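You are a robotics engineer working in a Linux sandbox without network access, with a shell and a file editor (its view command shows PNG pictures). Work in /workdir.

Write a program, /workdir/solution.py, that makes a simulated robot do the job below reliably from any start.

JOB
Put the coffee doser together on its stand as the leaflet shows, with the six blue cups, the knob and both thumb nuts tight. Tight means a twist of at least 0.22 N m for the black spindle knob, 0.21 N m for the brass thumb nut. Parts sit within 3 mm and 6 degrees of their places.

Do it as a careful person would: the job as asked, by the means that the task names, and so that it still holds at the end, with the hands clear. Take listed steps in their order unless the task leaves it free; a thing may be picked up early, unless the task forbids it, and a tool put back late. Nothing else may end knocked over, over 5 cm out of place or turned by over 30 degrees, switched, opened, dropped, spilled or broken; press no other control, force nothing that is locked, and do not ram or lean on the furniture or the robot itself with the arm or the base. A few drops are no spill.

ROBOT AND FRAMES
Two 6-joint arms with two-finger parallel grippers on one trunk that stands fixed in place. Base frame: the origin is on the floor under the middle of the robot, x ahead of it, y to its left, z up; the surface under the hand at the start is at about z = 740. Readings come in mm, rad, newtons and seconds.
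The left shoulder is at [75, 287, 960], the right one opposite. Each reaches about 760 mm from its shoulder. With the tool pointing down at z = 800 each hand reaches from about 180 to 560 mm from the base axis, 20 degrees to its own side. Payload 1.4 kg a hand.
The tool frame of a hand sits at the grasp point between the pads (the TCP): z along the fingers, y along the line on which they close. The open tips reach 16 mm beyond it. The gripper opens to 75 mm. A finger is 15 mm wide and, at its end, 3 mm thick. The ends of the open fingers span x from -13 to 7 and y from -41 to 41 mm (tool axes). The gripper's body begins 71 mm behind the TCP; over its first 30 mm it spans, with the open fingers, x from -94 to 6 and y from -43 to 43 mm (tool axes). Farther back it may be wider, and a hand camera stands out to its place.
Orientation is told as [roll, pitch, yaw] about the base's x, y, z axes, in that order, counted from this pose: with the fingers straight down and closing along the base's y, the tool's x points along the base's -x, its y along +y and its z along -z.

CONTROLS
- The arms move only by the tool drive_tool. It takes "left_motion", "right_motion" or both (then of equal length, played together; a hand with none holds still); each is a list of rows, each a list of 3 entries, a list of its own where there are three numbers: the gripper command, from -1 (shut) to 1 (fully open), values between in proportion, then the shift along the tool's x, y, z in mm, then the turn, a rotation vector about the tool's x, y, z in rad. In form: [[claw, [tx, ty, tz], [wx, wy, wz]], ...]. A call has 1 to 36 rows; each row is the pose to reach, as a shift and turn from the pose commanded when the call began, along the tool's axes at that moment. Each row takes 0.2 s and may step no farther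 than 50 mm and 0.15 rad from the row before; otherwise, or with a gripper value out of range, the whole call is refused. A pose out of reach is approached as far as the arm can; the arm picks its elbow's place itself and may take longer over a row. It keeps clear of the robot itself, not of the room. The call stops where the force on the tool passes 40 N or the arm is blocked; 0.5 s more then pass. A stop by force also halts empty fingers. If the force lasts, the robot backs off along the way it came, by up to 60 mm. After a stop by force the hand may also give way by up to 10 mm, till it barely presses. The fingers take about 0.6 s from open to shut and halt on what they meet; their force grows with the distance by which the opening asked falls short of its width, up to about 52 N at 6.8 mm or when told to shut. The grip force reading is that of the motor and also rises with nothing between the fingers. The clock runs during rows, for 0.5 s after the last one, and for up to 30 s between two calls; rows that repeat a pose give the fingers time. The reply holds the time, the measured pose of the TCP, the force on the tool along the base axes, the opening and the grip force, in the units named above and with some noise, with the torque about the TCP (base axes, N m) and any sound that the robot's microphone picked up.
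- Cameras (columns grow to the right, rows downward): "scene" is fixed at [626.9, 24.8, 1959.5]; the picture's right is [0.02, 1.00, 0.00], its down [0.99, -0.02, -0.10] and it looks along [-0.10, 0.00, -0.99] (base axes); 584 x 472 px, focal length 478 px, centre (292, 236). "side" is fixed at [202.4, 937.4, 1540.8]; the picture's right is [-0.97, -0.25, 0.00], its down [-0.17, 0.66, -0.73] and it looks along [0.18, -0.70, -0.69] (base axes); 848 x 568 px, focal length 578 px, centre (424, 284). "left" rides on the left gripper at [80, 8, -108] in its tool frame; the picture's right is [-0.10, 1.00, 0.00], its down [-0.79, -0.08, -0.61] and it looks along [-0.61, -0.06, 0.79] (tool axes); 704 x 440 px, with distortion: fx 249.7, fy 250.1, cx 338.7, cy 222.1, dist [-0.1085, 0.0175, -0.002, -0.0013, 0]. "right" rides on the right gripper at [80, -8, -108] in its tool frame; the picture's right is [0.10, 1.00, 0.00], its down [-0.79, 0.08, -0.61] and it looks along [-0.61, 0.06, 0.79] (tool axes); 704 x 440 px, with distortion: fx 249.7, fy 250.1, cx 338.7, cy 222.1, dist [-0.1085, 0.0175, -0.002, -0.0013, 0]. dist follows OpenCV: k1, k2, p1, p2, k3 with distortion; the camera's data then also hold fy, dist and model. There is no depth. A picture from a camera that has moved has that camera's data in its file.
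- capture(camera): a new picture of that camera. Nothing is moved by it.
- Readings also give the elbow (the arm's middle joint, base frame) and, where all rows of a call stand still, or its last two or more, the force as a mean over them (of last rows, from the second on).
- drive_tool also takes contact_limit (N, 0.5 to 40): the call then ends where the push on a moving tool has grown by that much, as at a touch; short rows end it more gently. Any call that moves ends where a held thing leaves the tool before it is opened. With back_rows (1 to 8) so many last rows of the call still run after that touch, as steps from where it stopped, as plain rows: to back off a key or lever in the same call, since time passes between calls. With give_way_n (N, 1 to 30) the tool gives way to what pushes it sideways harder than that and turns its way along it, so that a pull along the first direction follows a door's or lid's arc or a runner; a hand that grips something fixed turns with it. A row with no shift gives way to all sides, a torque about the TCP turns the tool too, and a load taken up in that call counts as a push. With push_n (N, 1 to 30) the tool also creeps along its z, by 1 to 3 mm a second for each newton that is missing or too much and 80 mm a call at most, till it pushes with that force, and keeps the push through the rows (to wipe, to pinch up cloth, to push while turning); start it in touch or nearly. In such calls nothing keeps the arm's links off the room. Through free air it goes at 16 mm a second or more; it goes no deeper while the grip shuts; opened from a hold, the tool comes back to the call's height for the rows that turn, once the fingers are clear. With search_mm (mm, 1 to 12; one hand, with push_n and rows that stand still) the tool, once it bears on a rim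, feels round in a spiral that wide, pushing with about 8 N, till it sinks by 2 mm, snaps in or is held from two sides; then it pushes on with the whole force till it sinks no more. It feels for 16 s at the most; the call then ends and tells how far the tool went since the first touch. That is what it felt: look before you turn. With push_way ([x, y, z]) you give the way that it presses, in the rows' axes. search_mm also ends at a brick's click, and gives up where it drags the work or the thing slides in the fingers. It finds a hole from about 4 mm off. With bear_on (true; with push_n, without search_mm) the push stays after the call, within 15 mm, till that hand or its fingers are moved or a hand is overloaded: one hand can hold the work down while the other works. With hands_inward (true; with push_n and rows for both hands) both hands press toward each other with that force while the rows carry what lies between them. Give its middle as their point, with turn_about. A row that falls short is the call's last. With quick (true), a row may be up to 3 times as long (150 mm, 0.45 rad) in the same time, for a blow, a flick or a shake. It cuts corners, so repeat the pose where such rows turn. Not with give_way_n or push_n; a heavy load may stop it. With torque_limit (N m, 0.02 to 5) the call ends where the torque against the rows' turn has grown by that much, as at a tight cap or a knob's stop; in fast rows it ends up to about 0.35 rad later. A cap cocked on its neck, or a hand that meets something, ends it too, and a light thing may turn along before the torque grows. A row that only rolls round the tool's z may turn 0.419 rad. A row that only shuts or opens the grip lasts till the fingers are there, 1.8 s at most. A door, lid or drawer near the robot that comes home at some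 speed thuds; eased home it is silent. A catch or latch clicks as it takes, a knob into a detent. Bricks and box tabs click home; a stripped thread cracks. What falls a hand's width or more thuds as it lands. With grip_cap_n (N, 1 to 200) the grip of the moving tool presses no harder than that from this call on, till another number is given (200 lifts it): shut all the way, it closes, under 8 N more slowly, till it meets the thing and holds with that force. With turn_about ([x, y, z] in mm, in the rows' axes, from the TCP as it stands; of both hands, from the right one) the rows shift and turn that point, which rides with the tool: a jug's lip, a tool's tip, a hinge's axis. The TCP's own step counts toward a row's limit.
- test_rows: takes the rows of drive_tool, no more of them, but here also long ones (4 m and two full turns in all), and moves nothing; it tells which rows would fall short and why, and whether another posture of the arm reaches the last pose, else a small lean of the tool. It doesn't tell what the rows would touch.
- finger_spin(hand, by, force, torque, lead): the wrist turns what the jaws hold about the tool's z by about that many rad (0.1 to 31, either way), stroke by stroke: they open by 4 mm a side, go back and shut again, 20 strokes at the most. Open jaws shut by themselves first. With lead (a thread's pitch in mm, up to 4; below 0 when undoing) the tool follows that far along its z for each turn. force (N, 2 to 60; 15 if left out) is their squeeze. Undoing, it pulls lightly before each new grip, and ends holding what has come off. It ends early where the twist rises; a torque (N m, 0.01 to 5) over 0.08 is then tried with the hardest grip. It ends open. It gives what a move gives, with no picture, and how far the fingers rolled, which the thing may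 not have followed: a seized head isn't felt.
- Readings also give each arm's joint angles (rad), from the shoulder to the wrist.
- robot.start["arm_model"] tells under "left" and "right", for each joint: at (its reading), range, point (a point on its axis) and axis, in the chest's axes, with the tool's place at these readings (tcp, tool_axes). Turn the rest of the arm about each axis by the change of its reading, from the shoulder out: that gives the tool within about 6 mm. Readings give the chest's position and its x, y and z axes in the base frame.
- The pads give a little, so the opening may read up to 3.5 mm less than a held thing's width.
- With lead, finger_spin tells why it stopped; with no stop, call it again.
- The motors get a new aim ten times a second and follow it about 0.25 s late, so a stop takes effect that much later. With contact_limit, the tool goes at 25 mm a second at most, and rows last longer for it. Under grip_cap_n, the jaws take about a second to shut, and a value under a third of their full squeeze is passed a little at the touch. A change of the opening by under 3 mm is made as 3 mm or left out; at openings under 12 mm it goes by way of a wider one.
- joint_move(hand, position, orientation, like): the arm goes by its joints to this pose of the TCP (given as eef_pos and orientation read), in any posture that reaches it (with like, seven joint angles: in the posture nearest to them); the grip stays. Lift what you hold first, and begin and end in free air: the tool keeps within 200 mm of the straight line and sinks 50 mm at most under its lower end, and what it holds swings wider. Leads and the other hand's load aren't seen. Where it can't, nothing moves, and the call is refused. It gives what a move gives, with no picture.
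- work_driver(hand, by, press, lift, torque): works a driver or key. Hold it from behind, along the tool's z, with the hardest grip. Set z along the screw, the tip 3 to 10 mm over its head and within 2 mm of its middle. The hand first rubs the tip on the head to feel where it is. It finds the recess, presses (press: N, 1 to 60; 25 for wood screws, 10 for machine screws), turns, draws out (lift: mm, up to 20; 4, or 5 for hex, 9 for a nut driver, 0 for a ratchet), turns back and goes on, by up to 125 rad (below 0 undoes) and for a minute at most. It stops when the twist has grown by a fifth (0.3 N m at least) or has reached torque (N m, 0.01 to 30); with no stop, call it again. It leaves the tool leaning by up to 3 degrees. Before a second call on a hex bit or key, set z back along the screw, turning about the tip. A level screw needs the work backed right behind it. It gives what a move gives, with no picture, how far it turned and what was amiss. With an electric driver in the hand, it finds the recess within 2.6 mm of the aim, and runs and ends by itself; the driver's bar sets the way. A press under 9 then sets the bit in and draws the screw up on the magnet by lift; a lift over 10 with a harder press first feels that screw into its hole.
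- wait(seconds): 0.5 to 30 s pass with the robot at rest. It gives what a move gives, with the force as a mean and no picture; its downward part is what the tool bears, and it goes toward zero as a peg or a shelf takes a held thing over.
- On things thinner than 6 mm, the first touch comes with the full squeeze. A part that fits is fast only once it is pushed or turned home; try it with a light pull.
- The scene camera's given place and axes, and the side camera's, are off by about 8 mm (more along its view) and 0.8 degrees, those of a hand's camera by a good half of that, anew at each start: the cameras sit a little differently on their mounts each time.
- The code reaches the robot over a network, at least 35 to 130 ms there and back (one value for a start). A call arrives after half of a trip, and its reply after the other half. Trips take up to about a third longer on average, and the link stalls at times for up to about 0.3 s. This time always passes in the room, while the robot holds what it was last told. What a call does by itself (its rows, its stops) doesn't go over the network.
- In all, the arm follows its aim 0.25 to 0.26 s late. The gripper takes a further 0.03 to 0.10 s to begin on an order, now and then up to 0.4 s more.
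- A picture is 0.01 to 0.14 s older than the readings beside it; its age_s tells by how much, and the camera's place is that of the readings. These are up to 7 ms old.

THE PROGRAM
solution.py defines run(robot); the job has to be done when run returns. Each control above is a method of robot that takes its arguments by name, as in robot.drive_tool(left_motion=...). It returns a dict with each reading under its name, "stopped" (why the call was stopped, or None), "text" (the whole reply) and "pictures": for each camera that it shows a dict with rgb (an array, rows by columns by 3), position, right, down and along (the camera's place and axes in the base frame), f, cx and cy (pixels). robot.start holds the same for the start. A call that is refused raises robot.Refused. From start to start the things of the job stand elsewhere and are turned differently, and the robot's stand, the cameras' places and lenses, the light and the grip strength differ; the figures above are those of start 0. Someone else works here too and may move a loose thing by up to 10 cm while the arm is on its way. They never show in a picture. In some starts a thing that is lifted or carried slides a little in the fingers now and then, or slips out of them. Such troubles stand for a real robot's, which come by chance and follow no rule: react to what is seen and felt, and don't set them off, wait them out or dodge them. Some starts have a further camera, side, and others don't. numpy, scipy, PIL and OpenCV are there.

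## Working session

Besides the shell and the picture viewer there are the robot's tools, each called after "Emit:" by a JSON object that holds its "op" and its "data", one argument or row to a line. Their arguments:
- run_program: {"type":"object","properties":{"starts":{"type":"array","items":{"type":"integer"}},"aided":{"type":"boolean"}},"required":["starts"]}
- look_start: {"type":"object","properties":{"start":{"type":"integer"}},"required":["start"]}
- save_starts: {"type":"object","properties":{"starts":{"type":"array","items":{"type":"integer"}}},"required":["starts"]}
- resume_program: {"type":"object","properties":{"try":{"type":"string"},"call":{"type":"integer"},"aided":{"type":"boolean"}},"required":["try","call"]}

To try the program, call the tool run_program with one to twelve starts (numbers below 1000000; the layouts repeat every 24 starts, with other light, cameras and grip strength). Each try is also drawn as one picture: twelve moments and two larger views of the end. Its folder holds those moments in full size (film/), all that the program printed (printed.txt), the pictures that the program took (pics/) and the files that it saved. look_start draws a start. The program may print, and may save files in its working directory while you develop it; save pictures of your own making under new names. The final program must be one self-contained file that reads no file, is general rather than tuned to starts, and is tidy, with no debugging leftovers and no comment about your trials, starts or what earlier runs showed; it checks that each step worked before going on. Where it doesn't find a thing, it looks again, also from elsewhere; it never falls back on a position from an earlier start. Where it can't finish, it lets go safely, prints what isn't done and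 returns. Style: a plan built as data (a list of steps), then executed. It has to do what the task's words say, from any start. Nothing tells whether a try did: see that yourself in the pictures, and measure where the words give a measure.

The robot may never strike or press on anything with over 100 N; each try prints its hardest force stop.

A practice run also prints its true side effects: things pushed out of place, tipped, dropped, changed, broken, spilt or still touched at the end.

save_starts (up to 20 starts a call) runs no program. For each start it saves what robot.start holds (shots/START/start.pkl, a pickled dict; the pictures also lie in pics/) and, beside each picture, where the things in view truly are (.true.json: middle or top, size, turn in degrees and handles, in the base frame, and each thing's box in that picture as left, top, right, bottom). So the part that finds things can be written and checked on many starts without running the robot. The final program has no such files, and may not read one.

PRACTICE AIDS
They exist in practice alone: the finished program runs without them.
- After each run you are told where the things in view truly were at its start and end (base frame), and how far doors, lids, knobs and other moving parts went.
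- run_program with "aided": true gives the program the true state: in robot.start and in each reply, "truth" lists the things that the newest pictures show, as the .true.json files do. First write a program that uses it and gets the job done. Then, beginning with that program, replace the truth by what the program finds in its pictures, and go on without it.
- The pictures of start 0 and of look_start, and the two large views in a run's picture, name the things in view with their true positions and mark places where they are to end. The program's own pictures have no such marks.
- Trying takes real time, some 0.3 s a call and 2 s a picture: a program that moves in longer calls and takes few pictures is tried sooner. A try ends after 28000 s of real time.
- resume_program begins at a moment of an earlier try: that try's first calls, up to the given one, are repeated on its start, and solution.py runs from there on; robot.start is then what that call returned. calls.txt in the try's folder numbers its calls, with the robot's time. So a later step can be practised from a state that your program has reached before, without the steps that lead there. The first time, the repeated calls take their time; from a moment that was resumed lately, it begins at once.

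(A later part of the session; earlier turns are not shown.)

```bash
cd /workdir; cat src/a_geometry.py src/b_solids.py src/c_parts.py
```

```text
"""Puts the coffee doser together on its stand.

Parts are found by matching edge and colour models to the pictures.  Each arm is calibrated against the stand with
its own camera.  PLAN lists the leaflet's steps; `run` carries them out one by one and checks each of them.
Lengths are in mm and angles in rad.  A pose is a 4 x 4 matrix; a twist is a shift and a rotation vector.
"""
from collections import namedtuple
from functools import lru_cache
from itertools import product

import cv2
import numpy as np
from scipy.spatial import ConvexHull
from scipy.spatial.transform import Rotation

TABLE = 740.0
DEG = np.pi / 180
UP = np.array([0.0, 0.0, 1.0])


# ---------------------------------------------------------------- poses

def norm(v):
    return np.sqrt(np.einsum('...i,...i', v, v))


def unit(v):
    return np.asarray(v, float) / (norm(v)[..., None] + 1e-12)


def wrap(angle, period=2 * np.pi):
    return (angle + period / 2) % period - period / 2


def shift(x=0.0, y=0.0, z=0.0):
    T = np.tile(np.eye(4), np.broadcast(x, y, z).shape + (1, 1))
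    T[..., 0, 3], T[..., 1, 3], T[..., 2, 3] = x, y, z
    return T


def turn(axis, angle):
    """A turn about the x, y or z axis (0, 1 or 2)."""
    T = np.tile(np.eye(4), np.shape(angle) + (1, 1))
    i, j = (axis + 1) % 3, (axis + 2) % 3
    T[..., i, i] = T[..., j, j] = np.cos(angle)
    T[..., j, i] = np.sin(angle)
    T[..., i, j] = -np.sin(angle)
    return T


def upright(x, y, z, yaw=0.0):
    return shift(x, y, z) @ turn(2, yaw)


def frame(position, axes):
    T = shift(*position)
    T[:3, :3] = axes
    return T


def inv(T):
    return np.linalg.inv(T)


def apply(T, points):
    return np.asarray(points, float) @ np.swapaxes(T[..., :3, :3], -1, -2) + T[..., None, :3, 3]


def origin(T):
    return T[..., :3, 3]


def yaw_of(T):
    return np.arctan2(T[..., 1, 0] - T[..., 0, 1], T[..., 0, 0] + T[..., 1, 1])


def tilt_of(T):
    return np.arccos(np.clip(T[..., 2, 2], -1, 1))


def twisted(T, twist):
    """The pose shifted, and turned about its own origin, along the outer axes."""
    twist = np.asarray(twist, float)
    R = Rotation.from_rotvec(twist[..., 3:].reshape(-1, 3)).as_matrix().reshape(twist.shape[:-1] + (3, 3))
    out = np.tile(np.eye(4), np.broadcast_shapes(T.shape[:-2], twist.shape[:-1]) + (1, 1))
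    out[..., :3, :3], out[..., :3, 3] = R @ T[..., :3, :3], origin(T) + twist[..., :3]
    return out


def between(A, B):
    """The twist that takes pose A to pose B."""
    R = B[..., :3, :3] @ np.swapaxes(A[..., :3, :3], -1, -2)
    w = Rotation.from_matrix(R.reshape(-1, 3, 3)).as_rotvec().reshape(R.shape[:-2] + (3,))
    return np.concatenate([origin(B) - origin(A), w], -1)


def spread(*sigmas):
    return np.diag(np.square(np.array(sigmas, float)) + 1e-12)


# ---------------------------------------------------------------- kinematics

SIDE = {'left': 1.0, 'right': -1.0}
DOWN = np.diag([-1.0, 1.0, -1.0, 1.0])
JOINT_LOW = np.array([-2.583, -1.535, 0.30, -1.535, 0.035, -2.059])
JOINT_HIGH = np.array([3.019, 2.059, 3.054, 1.535, 3.106, 2.059])
UPPER_ARM, FOREARM, FOREARM_BEND, WRIST = 264.0, np.hypot(245, 60), np.arctan2(60, 245), 74.0
TOOL = DOWN @ shift(44, 0, 166.3)


def shoulder(side):
    return np.array([60.0, 300.0 * side, 960.0])


def chain(side, q):
    """The tool's pose, and a point on and the direction of each joint's axis."""
    q, quarter = np.moveaxis(np.asarray(q, float), -1, 0), np.pi / 2
    T1 = shift(*shoulder(side)) @ turn(2, -side * q[0])
    T2 = T1 @ shift(x=20) @ turn(1, q[1])
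    T3 = T2 @ shift(z=UPPER_ARM) @ turn(1, q[2] - quarter)
    T4 = T3 @ shift(245, 0, 60) @ turn(1, q[3] - quarter)
    T5 = T4 @ shift(z=-WRIST) @ turn(0, side * (q[4] - quarter))
    T6 = T5 @ turn(2, side * q[5])
    points = np.stack([origin(T) for T in (T1, T2, T3, T4, T5, T6)], -2)
    axes = [-side * T1[..., :3, 2], T2[..., :3, 1], T3[..., :3, 1], T4[..., :3, 1], side * T5[..., :3, 0],
            side * T6[..., :3, 2]]
    return T6 @ TOOL, points, np.stack(axes, -2)


def jacobian(side, q, point):
    _, points, axes = chain(side, q)
    return np.swapaxes(np.concatenate([np.cross(axes, point[..., None, :] - points), axes], -1), -1, -2)


def solve_joints(side, T):
    """Joint angles for a tool pose; where it is too far away, the elbow's angle comes out below its range."""
    T = T @ inv(TOOL)
    x, y, z = np.moveaxis(origin(T) - shoulder(side), -1, 0)
    azimuth = np.arctan2(y, x)
    M = turn(2, -azimuth) @ T
    pitch = np.arctan2(M[..., 0, 2], M[..., 2, 2])
    r, z = np.hypot(x, y) - 20 + WRIST * np.sin(pitch), z + WRIST * np.cos(pitch)
    c = np.clip((r * r + z * z - UPPER_ARM ** 2 - FOREARM ** 2) / (2 * UPPER_ARM * FOREARM), -1, 1)
    q2 = np.arctan2(r, z) - np.arctan2(FOREARM * np.sqrt(1 - c * c), UPPER_ARM + FOREARM * c)
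    q3 = np.arccos(c) + FOREARM_BEND
    q5 = np.pi / 2 - side * np.arcsin(np.clip(M[..., 1, 2], -1, 1))
    q6 = side * np.arctan2(M[..., 1, 0], M[..., 1, 1])
    return np.stack([-side * azimuth, q2, q3, pitch - q2 - q3 + np.pi, q5, q6], -1)


def joint_margin(q):
    return np.minimum(q - JOINT_LOW, JOINT_HIGH - q).min(-1)


def pointing(yaw, lean):
    """The tool's axes when it faces along `yaw` with the fingers leaning outward from straight down."""
    return turn(2, yaw) @ turn(1, -np.asarray(lean, float)) @ DOWN


# ---------------------------------------------------------------- solids

def segment(a, b, step):
    a, b = np.asarray(a, float), np.asarray(b, float)
    n = max(2, int(norm(b - a) / step + 0.37))
    return a + (np.arange(n)[:, None] + 0.5) / n * (b - a), np.tile(unit(b - a), (n, 1))


def ring(radius, n=6, start=0.0):
    a = start + np.arange(n) * 2 * np.pi / n
    return radius * np.c_[np.cos(a), np.sin(a)]


def box(x0, x1, y0, y1):
    return [(x0, y0), (x1, y0), (x1, y1), (x0, y1)]


def rounded(x, y, radius):
    """The outline of a box that reaches so far each way, with round corners."""
    corners = box(radius - x, x - radius, radius - y, y - radius)
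    return [corner + ring(radius, 8)[(2 * k + i) % 8] for k, corner in enumerate(corners) for i in (4, 5, 6)]


def clip_rays(distance, rate, near=0.0, far=1.0):
    """The stretch of each ray that lies behind all of some planes."""
    rate = np.where(np.abs(rate) < 1e-9, 1e-9, rate)
    t = -distance / rate
    return (np.maximum(near, np.where(rate < 0, t, -np.inf).max(1)),
            np.minimum(far, np.where(rate > 0, t, np.inf).min(1)))


class Round:
    """A cylinder or cone along z with through holes.  `show` names the edges that show: bottom, top, sides."""

    def __init__(self, z0, z1, r0, r1=None, at=(0, 0), holes=(), show='bts'):
        self.z0, self.z1, self.r0, self.r1 = z0, z1, r0, r0 if r1 is None else r1
        self.at, self.holes, self.show = np.array(at, float), holes, show
        self.slope = (self.r1 - r0) / (z1 - z0)
        self.reach = norm(self.at) + max(r0, self.r1)

    def radius(self, z):
        return self.r0 + self.slope * (z - self.z0)

    def edges(self, eye, step):
        out = []
        for key, z in (('b', self.z0), ('t', self.z1)):
            if key in self.show:
                u = ring(1, max(12, int(2 * np.pi * self.radius(z) / step + 0.37)))
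                out.append((np.c_[self.at + self.radius(z) * u, np.full(len(u), z)], np.c_[-u[:, 1], u[:, 0], 0 * u[:, 0]]))
        d = eye[:2] - self.at
        k = self.radius(eye[2]) / (norm(d) + 1e-9)
        if 's' in self.show and abs(k) < 1:
            for a in np.arctan2(d[1], d[0]) + np.arccos(k) * np.array([1, -1]):
                u = np.array([np.cos(a), np.sin(a)])
                out.append(segment([*(self.at + self.r0 * u), self.z0], [*(self.at + self.r1 * u), self.z1], step))
        return out + [e for hole in self.holes for e in hole.edges(eye, step)]

    def sideways(self, P):
        return norm(P[..., :2] - self.at) - self.radius(np.clip(P[..., 2], self.z0, self.z1))

    def distance(self, P):
        side, high = self.sideways(P), np.maximum(self.z0 - P[..., 2], P[..., 2] - self.z1)
        return np.hypot(np.maximum(side, 0), np.maximum(high, 0)) + np.minimum(np.maximum(side, high), 0)

    def stretch(self, P, D, near, far, skin):
        r, dr = self.radius(P[:, 2]) - skin, self.slope * D[:, 2]
        p, d = P[:, :2] - self.at, D[:, :2]
        a = np.maximum((d * d).sum(1) - dr * dr, 1e-6)
        b, c = (p * d).sum(1) - r * dr, (p * p).sum(1) - r * r
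        root = np.sqrt(np.maximum(b * b - a * c, 0))
        return np.maximum(near, (-b - root) / a), np.minimum(far, (-b + root) / a)

    def blocks(self, P, D, skin=0.3):
        """Which of the rays from P to P + D pass through the solid."""
        near, far = clip_rays(np.c_[self.z0 - P[:, 2], P[:, 2] - self.z1] + skin, np.c_[-D[:, 2], D[:, 2]])
        near, far = self.stretch(P, D, near, far, skin)
        hit = near < far
        i = np.flatnonzero(hit)
        for hole in self.holes if len(i) else ():
            enters, leaves = (hole.sideways(P[i] + t[i, None] * D[i]) < skin for t in (near, far))
            hit[i[enters & leaves]] = False
        return hit


class Prism(Round):
    """A convex outline, counter-clockwise, raised along z.  With 'o' in `show`, only its outermost sides show."""

    def __init__(self, z0, z1, corners, holes=(), show='bts'):
        self.z0, self.z1, self.corners, self.holes, self.show = z0, z1, np.array(corners, float), holes, show
        along = unit(np.roll(self.corners, -1, 0) - self.corners)
        self.normals = np.c_[along[:, 1], -along[:, 0]]
        self.offsets = (self.normals * self.corners).sum(1)
        self.reach = norm(self.corners).max()

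    def edges(self, eye, step):
        out, facing = [], self.normals @ eye[:2] > self.offsets
        for a, b, outermost in zip(self.corners, np.roll(self.corners, -1, 0), facing != np.roll(facing, 1)):
            out += [segment([*a, z], [*b, z], step) for key, z in (('b', self.z0), ('t', self.z1)) if key in self.show]
            if 's' in self.show or ('o' in self.show and outermost):
                out.append(segment([*a, self.z0], [*a, self.z1], step))
        return out + [e for hole in self.holes for e in hole.edges(eye, step)]

    def sideways(self, P):
        return (P[..., :2] @ self.normals.T - self.offsets).max(-1)

    def stretch(self, P, D, near, far, skin):
        return clip_rays(P[:, :2] @ self.normals.T - self.offsets + skin, D[:, :2] @ self.normals.T, near, far)


class Hull:
    """The convex hull of some points."""

    def __init__(self, points):
        hull = ConvexHull(np.array(points, float))
        self.planes, self.facets = hull.equations, hull.points[hull.simplices]

    def blocks(self, P, D, skin=-0.5):
        near, far = clip_rays(P @ self.planes[:, :3].T + self.planes[:, 3] + skin, D @ self.planes[:, :3].T)
        return near < far

    def surface(self, step):
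        points = []
        for a, b, c in self.facets:
            n = int(max(norm(b - a), norm(c - a), norm(c - b)) / step * 1.5) + 1
            points += [a + (i * (b - a) + j * (c - a)) / n for i in range(n + 1) for j in range(n + 1 - i)]
        points = np.vstack([self.facets.reshape(-1, 3), points])
        return points[np.unique(np.round(points / step), axis=0, return_index=True)[1]]


def hidden(solids, P, eye):
    hit = np.zeros(len(P), bool)
    for solid in solids:
        hit |= solid.blocks(P, eye - P)
    return hit


def outline(solids, eye, step):
    """Points on the edges that are seen from `eye`, and the edges' directions there."""
    P, T = (np.vstack(a) for a in zip(*[e for solid in solids for e in solid.edges(eye, step)]))
    seen = ~hidden(solids, P, eye)
    return P[seen], T[seen]


# ---------------------------------------------------------------- the things on the table

# period: the turn after which it looks the same (0 if round).  count: how many there are.
Kind = namedtuple('Kind', 'solids colour period count')
POSTS = [(52.0, 97.0), (52.0, -97.0)]
POCKETS = ring(52.0)
HEXAGON = ring(1.0, start=30 * DEG)

KINDS = {
    'stand': Kind([
        Prism(0, 11.6, box(-94.5, 94.5, -129.6, 129.6)),
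        Prism(11.0, 12.0, box(-91.5, -79.5, -49.8, 49.8), show='t'),
        Round(11.6, 45.0, 75.9, holes=[Round(0, 45.0, 13.6, at=(-52.4, 0), show='t')]),
        Round(45.0, 51.7, 3.8, at=(0, 60.0), show='ts'),
        Round(45.0, 65.3, 9.6, show='ts'),
        Prism(65.3, 111.2, 9.3 * HEXAGON, show='ts'),
        Round(111.2, 129.2, 4.8, show='ts'),
        *[Round(11.6, 57.6, 10.8, at=post) for post in POSTS],
        *[Round(57.6, 128.0, 3.9, at=post, show='ts') for post in POSTS]], 'grey', 2 * np.pi, 1),
    'trunk': Kind([
        Prism(792.0, 895.0, box(-200.0, 164.0, -445.0, 445.0)),
        *[Round(895.0, 1020.0, 60.0, at=at) for at in ((60, 300), (0, 0), (60, -300))]], 'black', 2 * np.pi, 0),
    'leaflet': Kind([Prism(-210.0, 210.0, [(0, 0), (152.0, 0), (151.0, 265.0), (0, 5.0)])], 'white', 2 * np.pi, 1),
    'plate': Kind([
        Round(0, 9.8, 78.0, holes=[Round(0, 9.8, 13.6, at=(-52.4, 0), show='bt'),
                                   Round(0, 9.8, 4.1, at=(0, 60.0), show='t')]),
        Round(9.8, 22.0, 13.0, holes=[Round(0, 22.0, 9.7, show='t')])], 'white', 2 * np.pi, 1),
    'disc': Kind([
        Round(0, 6.7, 74.0, holes=[Round(0, 6.7, 15.2, at=pocket, show='bt') for pocket in POCKETS]),
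        Round(6.7, 24.0, 15.7, holes=[Prism(0, 24.0, 9.7 * HEXAGON, show='t')])], 'gold', np.pi / 3, 1),
    'rotor': Kind([
        Round(0, 7.7, 74.0, holes=[Round(0, 7.7, 15.3, at=pocket, show='bt') for pocket in POCKETS]),
        Round(7.7, 36.0, 18.9, holes=[Prism(0, 36.0, 9.7 * HEXAGON, show='t')])], 'grey', np.pi / 3, 1),
    'bridge': Kind([
        Prism(0, 12.0, rounded(114.0, 23.1, 7.3), show='bto',
              holes=[Round(0, 12.0, 14.9, show='bt'), Round(0, 12.0, 4.4, at=(97.0, 0), show='t'),
                     Round(0, 12.0, 4.4, at=(-97.0, 0), show='t')])], 'grey', np.pi, 1),
    'lid': Kind([
        Round(0, 7.0, 35.0, show='bs'),
        Round(7.0, 10.0, 41.5),
        Round(10.0, 18.3, 6.0, show=''),
        Round(18.3, 31.0, 11.2)], 'black', 0, 1),
    'holder': Kind([
        Prism(0, 3.0, box(-24.0, 24.0, -46.0, 46.0), show='t'),
        Prism(3.0, 19.0, box(-24.5, 24.5, -24.5, 24.5), holes=[Round(0, 19.0, 15.0, show='t')], show='bt')],
        'grey', np.pi, 1),
    'cup': Kind([
        Round(0, 8.0, 14.3, show='bs'),
        Round(8.0, 36.0, 16.4),
        Round(36.0, 44.0, 14.3, holes=[Round(0, 44.0, 11.8, show='t')], show='ts')], 'blue', 0, 6),
    'red cup': Kind([
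        Round(0, 8.0, 14.3, show='bs'),
        Round(8.0, 24.0, 16.4),
        Round(24.0, 32.0, 14.3, holes=[Round(0, 32.0, 11.8, show='t')], show='ts')], 'red', 0, 2),
    'knob': Kind([
        Round(0, 7.7, 11.4, show='bs'),
        Round(7.7, 9.5, 18.7, 20.3, show='b'),
        Round(9.5, 20.0, 20.3, show='s'),
        Round(20.0, 21.9, 20.3, 18.7, show='t')], 'black', 0, 1),
    'nut': Kind([
        Round(0, 5.6, 9.0, show='bs'),
        Round(5.6, 15.0, 13.8, holes=[Round(0, 15.0, 4.1, show='t')])], 'gold', 0, 2),
    'spacer': Kind([Round(0, 45.0, 10.6, holes=[Round(0, 45.0, 4.2, show='t')])], 'black', 0, 2),
    'hopper': Kind([
        Round(0, 13.0, 13.5, show='bs'),
        Round(13.0, 31.0, 18.6, show='bs'),
        Round(31.0, 63.4, 18.6, 40.2, show='s'),
        Round(63.4, 84.0, 40.2)], 'clear', 0, 1),
}
TOPPLED = {'cup': 90 * DEG, 'spacer': 90 * DEG, 'hopper': 67.2 * DEG}      # how far a tall part tilts when it falls over


@lru_cache
def skin(name):
    """Points on all the edges of such a thing."""
    return np.vstack([points for solid in KINDS[name].solids for points, _ in solid.edges(UP * 1e4, 6.0)])


def toppled(name):
    """The pose of such a part that lies on its side over the table's origin."""
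    T = turn(1, TOPPLED[name])
    points = apply(T, skin(name))
    return shift(-points[:, 0].mean(), 0, TABLE - points[:, 2].min()) @ T


class Thing:
    """Something on the table.  Its state is fixed, loose, held or placed."""

    def __init__(self, name, pose):
        self.name, self.kind, self.pose = name, KINDS[name], pose
        self.source, self.score = pose, -1.0        # where it was last picked up; how well the scene camera showed it
        self.state = 'fixed' if name in ('stand', 'trunk', 'leaflet', 'holder') else 'loose'
        self.solids = self.kind.solids
        self.low, self.high = min(s.z0 for s in self.solids), max(s.z1 for s in self.solids)
        self.reach, self.waist = max((s.reach, s.z0) for s in self.solids)
        self.size = np.hypot(self.reach, (self.high - self.low) / 2)

    def middle(self):
        return apply(self.pose, [[0, 0, (self.low + self.high) / 2]])[0]

    def turn_like(self, pose):
        """Turns a thing about its own axis, as far as that leaves it looking the same, to match the pose."""
        angle = yaw_of(inv(self.pose) @ pose)
        self.pose = self.pose @ turn(2, angle - wrap(angle, self.kind.period) if self.kind.period else angle)

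    def local(self, points):
        return apply(inv(self.pose), points)

    def distance(self, points):
        P = self.local(points)
        return np.min([solid.distance(P) for solid in self.solids], 0)

    def hides(self, points, eye):
        to_middle = self.middle() - eye
        near = norm(np.cross(unit(points - eye), to_middle)) < self.size
        hit = np.zeros(len(points), bool)
        if near.any() and self.kind.colour != 'clear':
            hit[near] = hidden(self.solids, self.local(points[near]), self.local([eye])[0])
        return hit


# ---------------------------------------------------------------- the gripper, in its tool frame

# A finger's corners as x, distance from its inner face, and z.
TIP, KNEE, HEEL = (6.37, 1.91, 13.02), (7.23, 6.25, -14.65), (7.88, 20.58, -50.61)
PAD_BACK, PAD_FRONT, BLADE = (4.71, 0, 14.89), (-7.86, 0, 14.4), (-44.28, 0, -39.81)
FINGER = [Hull([TIP, KNEE, PAD_BACK, PAD_FRONT, (-7.9, 2, 13), (7.2, 0, -14.65), (-27.4, 0, -14.65), (-27.4, 5, -14.65)]),
          Hull([KNEE, HEEL, BLADE, (7.2, 0, -14.65), (-27.4, 0, -14.65), (-27.4, 5, -14.65), (-44.3, 10, -39.8)]
               + [(x, y, -71) for x in (7.9, -60) for y in (0, 20.6)])]
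BODY = [Hull(list(product((-94, 8), (-45, 45), (-101, -66)))),
        Hull([(x - 44, y, z) for x, y in ring(31.5, 12) for z in (-175, -101)])]
CAMERA_CASE = Hull(list(product((-12, 12), (-12, 12), (-26, -1))))
CAMERA = np.array([[-0.0972, -0.7869, -0.6094, 80], [0.9953, -0.0771, -0.0592, 8], [-0.0004, -0.6123, 0.7906, -108],
                   [0, 0, 0, 1]])


def finger_frames(gap):
    return [shift(y=side * gap / 2) @ np.diag([1, side, 1, 1]) for side in (1.0, -1.0)]


def nominal_mount(side):
    T = np.diag([1, side, 1, 1]) @ CAMERA @ np.diag([side, 1, 1, 1])
    return frame(origin(T), Rotation.from_matrix(T[:3, :3]).as_matrix())
```

```bash
cd /workdir; cat src/d_vision.py
```

```text
# ---------------------------------------------------------------- pictures

def ramp(value, start, end):
    return np.clip((value - start) / (end - start), 0, 1)


class View:
    """A picture with its lens, its pose and whatever of the robot's hand stands in its way."""

    def __init__(self, picture):
        self.rgb = np.asarray(picture['rgb'], np.float32)
        self.height, self.width = self.rgb.shape[:2]
        self.focus = np.array([picture['f'], picture.get('fy', picture['f'])], float)
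        self.centre = np.array([picture['cx'], picture['cy']], float)
        self.lens = np.array(picture.get('dist', np.zeros(5)), float)
        axes = np.array([picture['right'], picture['down'], picture['along']], float).T
        self.pose = frame(picture['position'], Rotation.from_matrix(axes).as_matrix())
        self.smooth = cv2.GaussianBlur(self.rgb, (0, 0), 0.7)
        self.gx = cv2.Sobel(self.smooth, cv2.CV_32F, 1, 0, scale=1 / 8)
        self.gy = cv2.Sobel(self.smooth, cv2.CV_32F, 0, 1, scale=1 / 8)
        self.noise = max(float(np.median(np.sqrt((self.gx[::3, ::3] ** 2).mean(2)))), 0.25)
        self.mount = self.gap = self.table_colour = self.edge_maps = self.colour_maps = None

    def project(self, P):
        """Pixels of points in the camera's frame."""
        z = np.maximum(P[..., 2], 1e-3)
        x, y = np.clip(P[..., 0] / z, -2.6, 2.6), np.clip(P[..., 1] / z, -2.6, 2.6)
        k1, k2, p1, p2, k3 = self.lens
        r2 = x * x + y * y
        k = 1 + r2 * (k1 + r2 * (k2 + r2 * k3))
        u, v = x * k + 2 * p1 * x * y + p2 * (r2 + 2 * x * x), y * k + p1 * (r2 + 2 * y * y) + 2 * p2 * x * y
        return np.stack([u, v], -1) * self.focus + self.centre

    def pixels(self, points):
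        return self.project(apply(inv(self.pose), points))

    def inside(self, uv, border=4):
        return ((uv > border) & (uv < np.array([self.width, self.height]) - border)).all(-1)

    def normals(self, points, directions):
        t = unit(self.pixels(points + 0.05 * directions) - self.pixels(points))
        return np.stack([-t[..., 1], t[..., 0]], -1)

    def sees(self, points, things=()):
        """Which points lie in the picture and behind neither the hand nor one of the things."""
        seen, eye = self.inside(self.pixels(points)), origin(self.pose)
        if self.mount is not None:
            P, lens = apply(self.mount @ inv(self.pose), points), origin(self.mount)
            seen &= (P[:, 2] - lens[2]) > 0.62 * (lens[0] - P[:, 0])
            for finger in finger_frames(self.gap):
                seen[seen] = ~hidden(FINGER, apply(inv(finger), P[seen]), apply(inv(finger), [lens])[0])
        for thing in things:
            seen[seen] = ~thing.hides(points[seen], eye)
        return seen

    def sight(self, points, things):
        """The pixels of a block of points, and which of them are seen; with `things` None, nothing hides them."""
        uv = self.pixels(points)
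        return uv, self.inside(uv) if things is None else self.sees(points.reshape(-1, 3), things).reshape(uv.shape[:-1])

    def sample(self, image, uv):
        uv = np.atleast_3d(uv).astype(np.float32)
        return cv2.remap(image, uv[..., 0], uv[..., 1], cv2.INTER_LINEAR, borderMode=cv2.BORDER_REPLICATE)

    def match(self, uv, normals, blur):
        """How far along its normal each point lies from the nearest clear edge, and how sure that is."""
        offsets = np.arange(-np.ceil(2.5 * blur), np.ceil(2.5 * blur) + 0.1, 0.5)
        nx, ny = normals[:, None, :1], normals[:, None, 1:]
        at, tangent = uv[:, None] + offsets[:, None] * normals[:, None], np.concatenate([-ny, nx], -1)
        gx, gy = (np.mean([self.sample(g, at + s * tangent) for s in (-1.3, 0, 1.3)], 0) for g in (self.gx, self.gy))
        across, along = (np.sqrt((g ** 2).mean(2)) for g in (gx * nx + gy * ny, gy * nx - gx * ny))
        before, here, after = across[:, :-2], across[:, 1:-1], across[:, 2:]
        where = offsets[1:-1] + np.clip((before - after) / np.minimum(4 * (before - 2 * here + after), -1e-9), -0.25, 0.25)
        strength = np.maximum(across - along, 0)[:, 1:-1]
        weight = (here >= before) * (here > after) * (strength / (strength + 6 * self.noise)) ** 2
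        weight = weight * np.exp(-0.5 * (where / blur) ** 2)
        total = weight.sum(1)
        return (weight * where).sum(1) / (total + 1e-9), total / (total + 0.12)

    def edge_score(self, uv, normals):
        """How much more edge than usual runs across each normal."""
        if self.edge_maps is None:
            maps = []
            for c, s in ring(1, 16)[:8].tolist():
                across, along = (np.sqrt((g ** 2).mean(2)) for g in (self.gx * c + self.gy * s, self.gy * c - self.gx * s))
                strength = np.maximum(across - along, 0)
                strength = cv2.GaussianBlur(strength / (strength + 5 * self.noise), (0, 0), 1.0)
                maps.append(strength - cv2.blur(strength, (15, 15)))
            self.edge_maps = np.array(maps) * 4
        way = np.round(np.arctan2(normals[..., 1], normals[..., 0]) * 8 / np.pi).astype(int) % 8
        return self.edge_maps[(way, *self.index(uv))]

    def index(self, uv):
        uv = (uv + 0.5).astype(int)
        return np.clip(uv[..., 1], 0, self.height - 1), np.clip(uv[..., 0], 0, self.width - 1)

    def measure_table(self, things):
        points = np.array(list(product(range(280, 700, 12), range(-560, 560, 12), [TABLE])))
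        return np.median(self.smooth[self.index(self.pixels(points[self.sees(points, things)]))], 0)

    def colour_score(self, colour, uv):
        """How much each pixel looks like that colour; all are told by their difference from the table's."""
        if self.colour_maps is None:
            r, g, b = np.moveaxis(np.log((self.smooth + 6) / (self.table_colour + 6)), 2, 0)
            light, blue, green = (r + g + b) / 3, b - r, g - (r + b) / 2
            plain = ramp(blue, -0.55, -0.4) * ramp(blue, 0.25, 0.1)
            glare = ramp(self.smooth.min(2), 205, 235) * ramp(light, 0.08, 0.16)
            grey = np.maximum(plain * ramp(blue, -0.05, -0.12), glare)
            table = ramp(blue, -0.16, -0.08) * ramp(blue, 0.25, 0.12) * ramp(light, -0.9, -0.6) * (1 - glare)
            self.colour_maps = dict(
                blue=ramp(blue, 0.1, 0.3), gold=ramp(blue, -0.3, -0.55) * ramp(green, -0.08, 0.02),
                red=ramp(blue, -0.25, -0.5) * ramp(green, -0.08, -0.2), black=plain * ramp(light, -0.25, -0.55),
                white=grey * ramp(light, -0.15, 0.15), grey=grey * ramp(light, -1.0, -0.6), table=table,
                clear=table * ramp(light, -0.55, -0.4), light=light)
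        return self.colour_maps[colour][self.index(uv)]


# ---------------------------------------------------------------- fitting models to a picture

def visible_edges(view, thing, things):
    """Points and directions, in the thing's own frame, of those of its edges that the picture should show.

    They are thinned where they crowd in the picture.  With `things` None, nothing hides them."""
    eye = origin(view.pose)
    distance = norm(thing.middle() - eye) - (thing.reach if thing.name == 'bridge' else 0)
    P, T = outline(thing.solids, thing.local([eye])[0], max(1.2, 3 * distance / view.focus[0]))
    points = apply(thing.pose, P)
    kept = np.unique(np.round(view.pixels(points) / 2.5) @ [1, 1e5], return_index=True)[1]
    if things is not None:
        kept = kept[view.sees(points[kept], [other for other in things if other is not thing])]
    kept.sort()
    return P[kept], T[kept]


def adjust(view, things, doubts, camera_doubt, blurs=(3, 2, 1.5, 1, 1), others=()):
    """Moves the camera and the things, each as far as its covariance allows, so that their edges meet the picture's.

    Things with no covariance in `doubts` stay, a held thing goes with the camera, and `others` only hide things.
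    Returns how surely each point on each thing's edges was found, and what the picture tells of the camera's pose.
    """
    free = [thing for thing in things if thing in doubts]
    prior = [np.linalg.inv(c) for c in [camera_doubt] + [doubts[thing] for thing in free]]
    moved, support = np.zeros(6 * len(prior)), {}
    H = np.zeros((len(moved), len(moved)))
    for i, blur in enumerate(blurs):
        if i in (0, len(blurs) - 2):
            edges = {thing: visible_edges(view, thing, [*things, *others]) for thing in things}
        H, b = np.zeros_like(H), np.zeros_like(moved)
        for k, weight in enumerate(prior):
            H[6 * k:6 * k + 6, 6 * k:6 * k + 6], b[6 * k:6 * k + 6] = weight, -weight @ moved[6 * k:6 * k + 6]
        for thing, (P, T) in edges.items():
            if len(P) < 8:
                continue
            W = apply(thing.pose, P)
            uv, normals = view.pixels(W), view.normals(W, T @ thing.pose[:3, :3].T)
            offset, sure = view.match(uv, normals, blur)
            support[thing] = sure
            g = np.stack([((view.pixels(W + step) - uv) * normals).sum(1) / 0.01 for step in 0.01 * np.eye(3)], 1)
            J = np.zeros((len(P), len(moved)))
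            if thing.state != 'held':
                J[:, :6] = -np.c_[g, np.cross(W - origin(view.pose), g)]
            if thing in doubts:
                k = 6 + 6 * free.index(thing)
                J[:, k:k + 6] = np.c_[g, np.cross(W - origin(thing.pose), g)]
            H += 0.4 * (J.T * sure) @ J
            b += 0.4 * (J.T * sure) @ offset
        step = np.linalg.solve(H, b) * (1.4 if blur > 1.5 else 1.0)
        moved += step
        for k, thing in enumerate(free):
            thing.pose = twisted(thing.pose, step[6 + 6 * k:12 + 6 * k])
        before, view.pose = view.pose, twisted(view.pose, step[:6])
        for thing in things:
            if thing.state == 'held':
                thing.pose = view.pose @ inv(before) @ thing.pose
    return support, np.linalg.inv(np.linalg.inv(H)[:6, :6]) - prior[0]


def share(support, things):
    """The share of these things' edges that was found."""
    sure = np.concatenate([support.get(thing, []) for thing in things])
    return sure.mean() if len(sure) else 0.0


def lock_on(view, things, pivot, doubt, others=()):
    """Searches the twists about the pivot, within a wide covariance, for the move that brings the things' edges
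    onto the picture's."""
    edges = [(thing, *visible_edges(view, thing, [*things, *others])) for thing in things]
    if sum(len(P) for _, P, _ in edges) < 8:
        return np.eye(4)
    W = np.vstack([apply(thing.pose, P) for thing, P, _ in edges])
    T = np.vstack([T @ thing.pose[:3, :3].T for thing, _, T in edges])
    W, T = W[::len(W) // 300 + 1], T[::len(W) // 300 + 1]
    normals, random = view.normals(W, T), np.random.default_rng(0)
    scatter, best = np.linalg.cholesky(doubt), np.zeros((1, 6))
    for count, scale in ((5000, 1.1), (60, 0.35), (60, 0.2), (40, 0.1), (40, 0.05)):
        tries = np.vstack([best, (best[:, None] + scale * random.normal(size=(len(best), count, 6)) @ scatter.T).reshape(-1, 6)])
        uv = view.pixels(apply(twisted(pivot, tries) @ inv(pivot), W))
        best = tries[np.argsort(-(view.edge_score(uv, normals) * view.inside(uv)).sum(1))[:25]]
    return twisted(pivot, best[0]) @ inv(pivot)


def find_mount(view, mount):
    """Where the hand's camera sits, from the outline of the open fingers in its picture."""
    lines = [segment(a, b, 1.8) for a, b in ((TIP, KNEE), (KNEE, HEEL), (PAD_FRONT, PAD_BACK), (BLADE, PAD_FRONT))]
    P, T = (np.vstack(a) for a in zip(*lines))
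    fingers = finger_frames(view.gap)
    W, T = np.vstack([apply(f, P) for f in fingers]), np.vstack([T @ f[:3, :3].T for f in fingers])
    view.pose = mount
    normals = view.normals(W, T)
    inward = np.repeat([view.pixels(apply(f, [(-5, 7, -30)]))[0] for f in fingers], len(P), 0) - view.pixels(W)
    inward = normals * np.sign((inward * normals).sum(1, keepdims=True))
    shifts = np.array(list(product(np.arange(-12, 12.1, 1.5), repeat=3)))
    uv, light = view.pixels(W - shifts[:, None]), np.log(view.smooth.mean(2) + 14)
    contrast = np.clip(view.sample(light, uv - 2 * inward) - view.sample(light, uv + 2 * inward), -0.3, 0.5).mean(1)
    view.pose = shift(*shifts[contrast.argmax()]) @ mount
    prior = np.linalg.inv(spread(4, 4, 4, 0.007, 0.007, 0.007))
    for blur in (3, 2, 2, 1.5, 1, 1, 1):
        uv = view.pixels(W)
        offset, sure = view.match(uv, normals, blur)
        moved = view.project(apply(inv(twisted(view.pose, 1e-4 * np.eye(6))), W))
        J = ((moved - uv) * normals).sum(2) / 1e-4
        step = np.linalg.solve((J * sure) @ J.T + prior, (J * sure) @ offset + prior @ between(view.pose, mount))
        view.pose = twisted(view.pose, step)
    return view.pose


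# ---------------------------------------------------------------- searching for things

def template(view, thing):
    """The thing's edges, and points inside and just outside its silhouette, along the outer axes."""
    eye, middle = origin(view.pose), thing.middle()
    pixel = norm(middle - eye) / view.focus[0]
    P, T = outline(thing.solids, thing.local([eye])[0], max(2.5 * pixel, thing.size / 7))
    u = unit(np.cross(middle - eye, [0.6, 0.8, 0.01]))
    v = unit(np.cross(middle - eye, u))
    grid = np.linspace(-1, 1, 21) * (1.15 * thing.size + 4 * pixel)
    plane = (middle + grid[:, None, None] * u + grid[:, None] * v).reshape(-1, 3)
    covered = hidden(thing.solids, thing.local(2 * plane - eye), thing.local([eye])[0]).reshape(21, 21).astype(np.uint8)
    grown = [cv2.dilate(covered, np.ones((n, n), np.uint8)).ravel() > 0 for n in (3, 5)]
    inner, outer = plane[covered.ravel() > 0], plane[grown[1] & ~grown[0]]
    return apply(thing.pose, P), T @ thing.pose[:3, :3].T, inner[::len(inner) // 50 + 1], outer[::len(outer) // 40 + 1]


def seen_mean(values, seen):
    return (values * seen).sum(1) / np.maximum(seen.sum(1), 0.4 * seen.shape[1] + 1)


def likeness(view, thing, shifts, things=None):
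    """How well the picture shows the thing at each of these shifts from its pose; hidden points don't count."""
    edges, directions, inner, outer = template(view, thing)
    (edges_at, edges_seen), (inner_at, inner_seen), (outer_at, outer_seen) = (
        view.sight(points + shifts[:, None], things) for points in (edges, inner, outer))
    colour, table = view.colour_score(thing.kind.colour, inner_at), view.colour_score('table', outer_at)
    if thing.kind.colour == 'clear':
        around = (view.colour_score('light', outer_at) * table).sum(1) / (table.sum(1) + 1e-6)
        colour = 1.6 * colour * ramp(around[:, None] - view.colour_score('light', inner_at), 0.03, 0.12)
    edge = view.edge_score(edges_at, view.normals(edges, directions))
    return seen_mean(edge, edges_seen) + seen_mean(colour, inner_seen) * (0.6 + 0.4 * seen_mean(table, outer_seen))


def collides(thing, things):
    points = apply(thing.pose, outline(thing.solids, UP * 1e4, 8.0)[0])
    return any(norm(other.middle() - thing.middle()) < other.size + thing.size and other.distance(points).min() < -5
               for other in things) or any(other.name == thing.name and norm(other.middle() - thing.middle()) < 15
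                                           for other in things)


def patches(view, spots):
    """The spots on the table in groups, each so small that a thing looks much the same all over it."""
    if len(spots) == 0:
        return []
    size = norm(spots.mean(0) + TABLE * UP - origin(view.pose)) / 6
    cells = np.unique(np.round(spots / size), axis=0, return_inverse=True)[1].ravel()
    return [spots[cells == k] for k in np.unique(cells)]


def search(view, name, rest, spots, yaws, things, count=1):
    """The best places for such a thing among the spots on the table, as (score, thing), best first.

    `rest` is its pose at the table's origin, and `things` are those that are known to be there."""
    probe, found = Thing(name, rest), []
    spots = np.c_[spots, np.zeros(len(spots))]
    spots = spots[view.inside(view.pixels(spots + probe.middle()), -20)]
    hints = apply(rest, outline(probe.solids, UP * 1e4, probe.size / 2)[0][::4] * [0.7, 0.7, 1])
    for yaw in yaws:
        colour = view.colour_score(probe.kind.colour, view.pixels(spots[:, None] + apply(turn(2, yaw), hints)))
        for group in patches(view, spots[colour.mean(1) > 0.3]):
            probe.pose = upright(*group.mean(0), yaw) @ rest
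            scores = likeness(view, probe, group - group.mean(0))
            found += [(scores[i], group[i], yaw) for i in np.argsort(-scores)[:40]]
    tried, results = [], []
    for _, spot, yaw in sorted(found, key=lambda f: -f[0]):
        if len(tried) == 2 * count + 5:
            break
        probe = Thing(name, upright(*spot, yaw) @ rest)
        if all(norm(spot - other) > 0.6 * min(probe.size, 40) for other in tried) and not collides(probe, things):
            tried.append(spot)
            results.append((polish(view, probe, things, len(yaws) == 1), probe))
    return apart(results, things)[:count]


def search_near(view, thing, things):
    """Searches close to where the thing is thought to be, and at all headings if it has fallen over."""
    x, y, _ = thing.middle()
    yaws = np.arange(0, 360, 6) * DEG if tilt_of(thing.pose) > 30 * DEG else [0.0]
    return search(view, thing.name, shift(-x, -y) @ thing.pose, (x, y) + grid(-27, 27, -27, 27, 3), yaws, things)


def apart(found, things):
    """Those (score, thing) that overlap neither a known thing nor a better one, best first."""
    best = []
    for score, probe in sorted(found, key=lambda f: -f[0]):
        if not collides(probe, things + [other for _, other in best]):
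            best.append((score, probe))
    return best


def polish(view, thing, things, spin):
    """Fits a thing that lies on the table to the picture, after trying all of its turns if `spin`; gives its score."""
    if spin and thing.name in ('plate', 'rotor', 'disc'):
        poses, scores = thing.pose @ turn(2, np.arange(0, thing.kind.period, 5 * DEG)), []
        adjust(view, [thing], {thing: ON_TABLE}, STILL, (2, 1.5), things)
        poses[:, :3, 3] = origin(thing.pose)
        for thing.pose in poses:
            scores.append(likeness(view, thing, np.zeros((1, 3)))[0])
        thing.pose = poses[np.argmax(scores)]
    adjust(view, [thing], {thing: ON_TABLE}, STILL, (2, 1.5, 1, 1), things)
    return likeness(view, thing, np.zeros((1, 3)), things)[0]


def grid(x0, x1, y0, y1, step):
    return np.array(list(product(np.arange(x0, x1 + 0.1, step), np.arange(y0, y1 + 0.1, step))))


STILL = spread(0, 0, 0, 0, 0, 0)
ON_TABLE = spread(4, 4, 0, 0, 0, 0.08)
```

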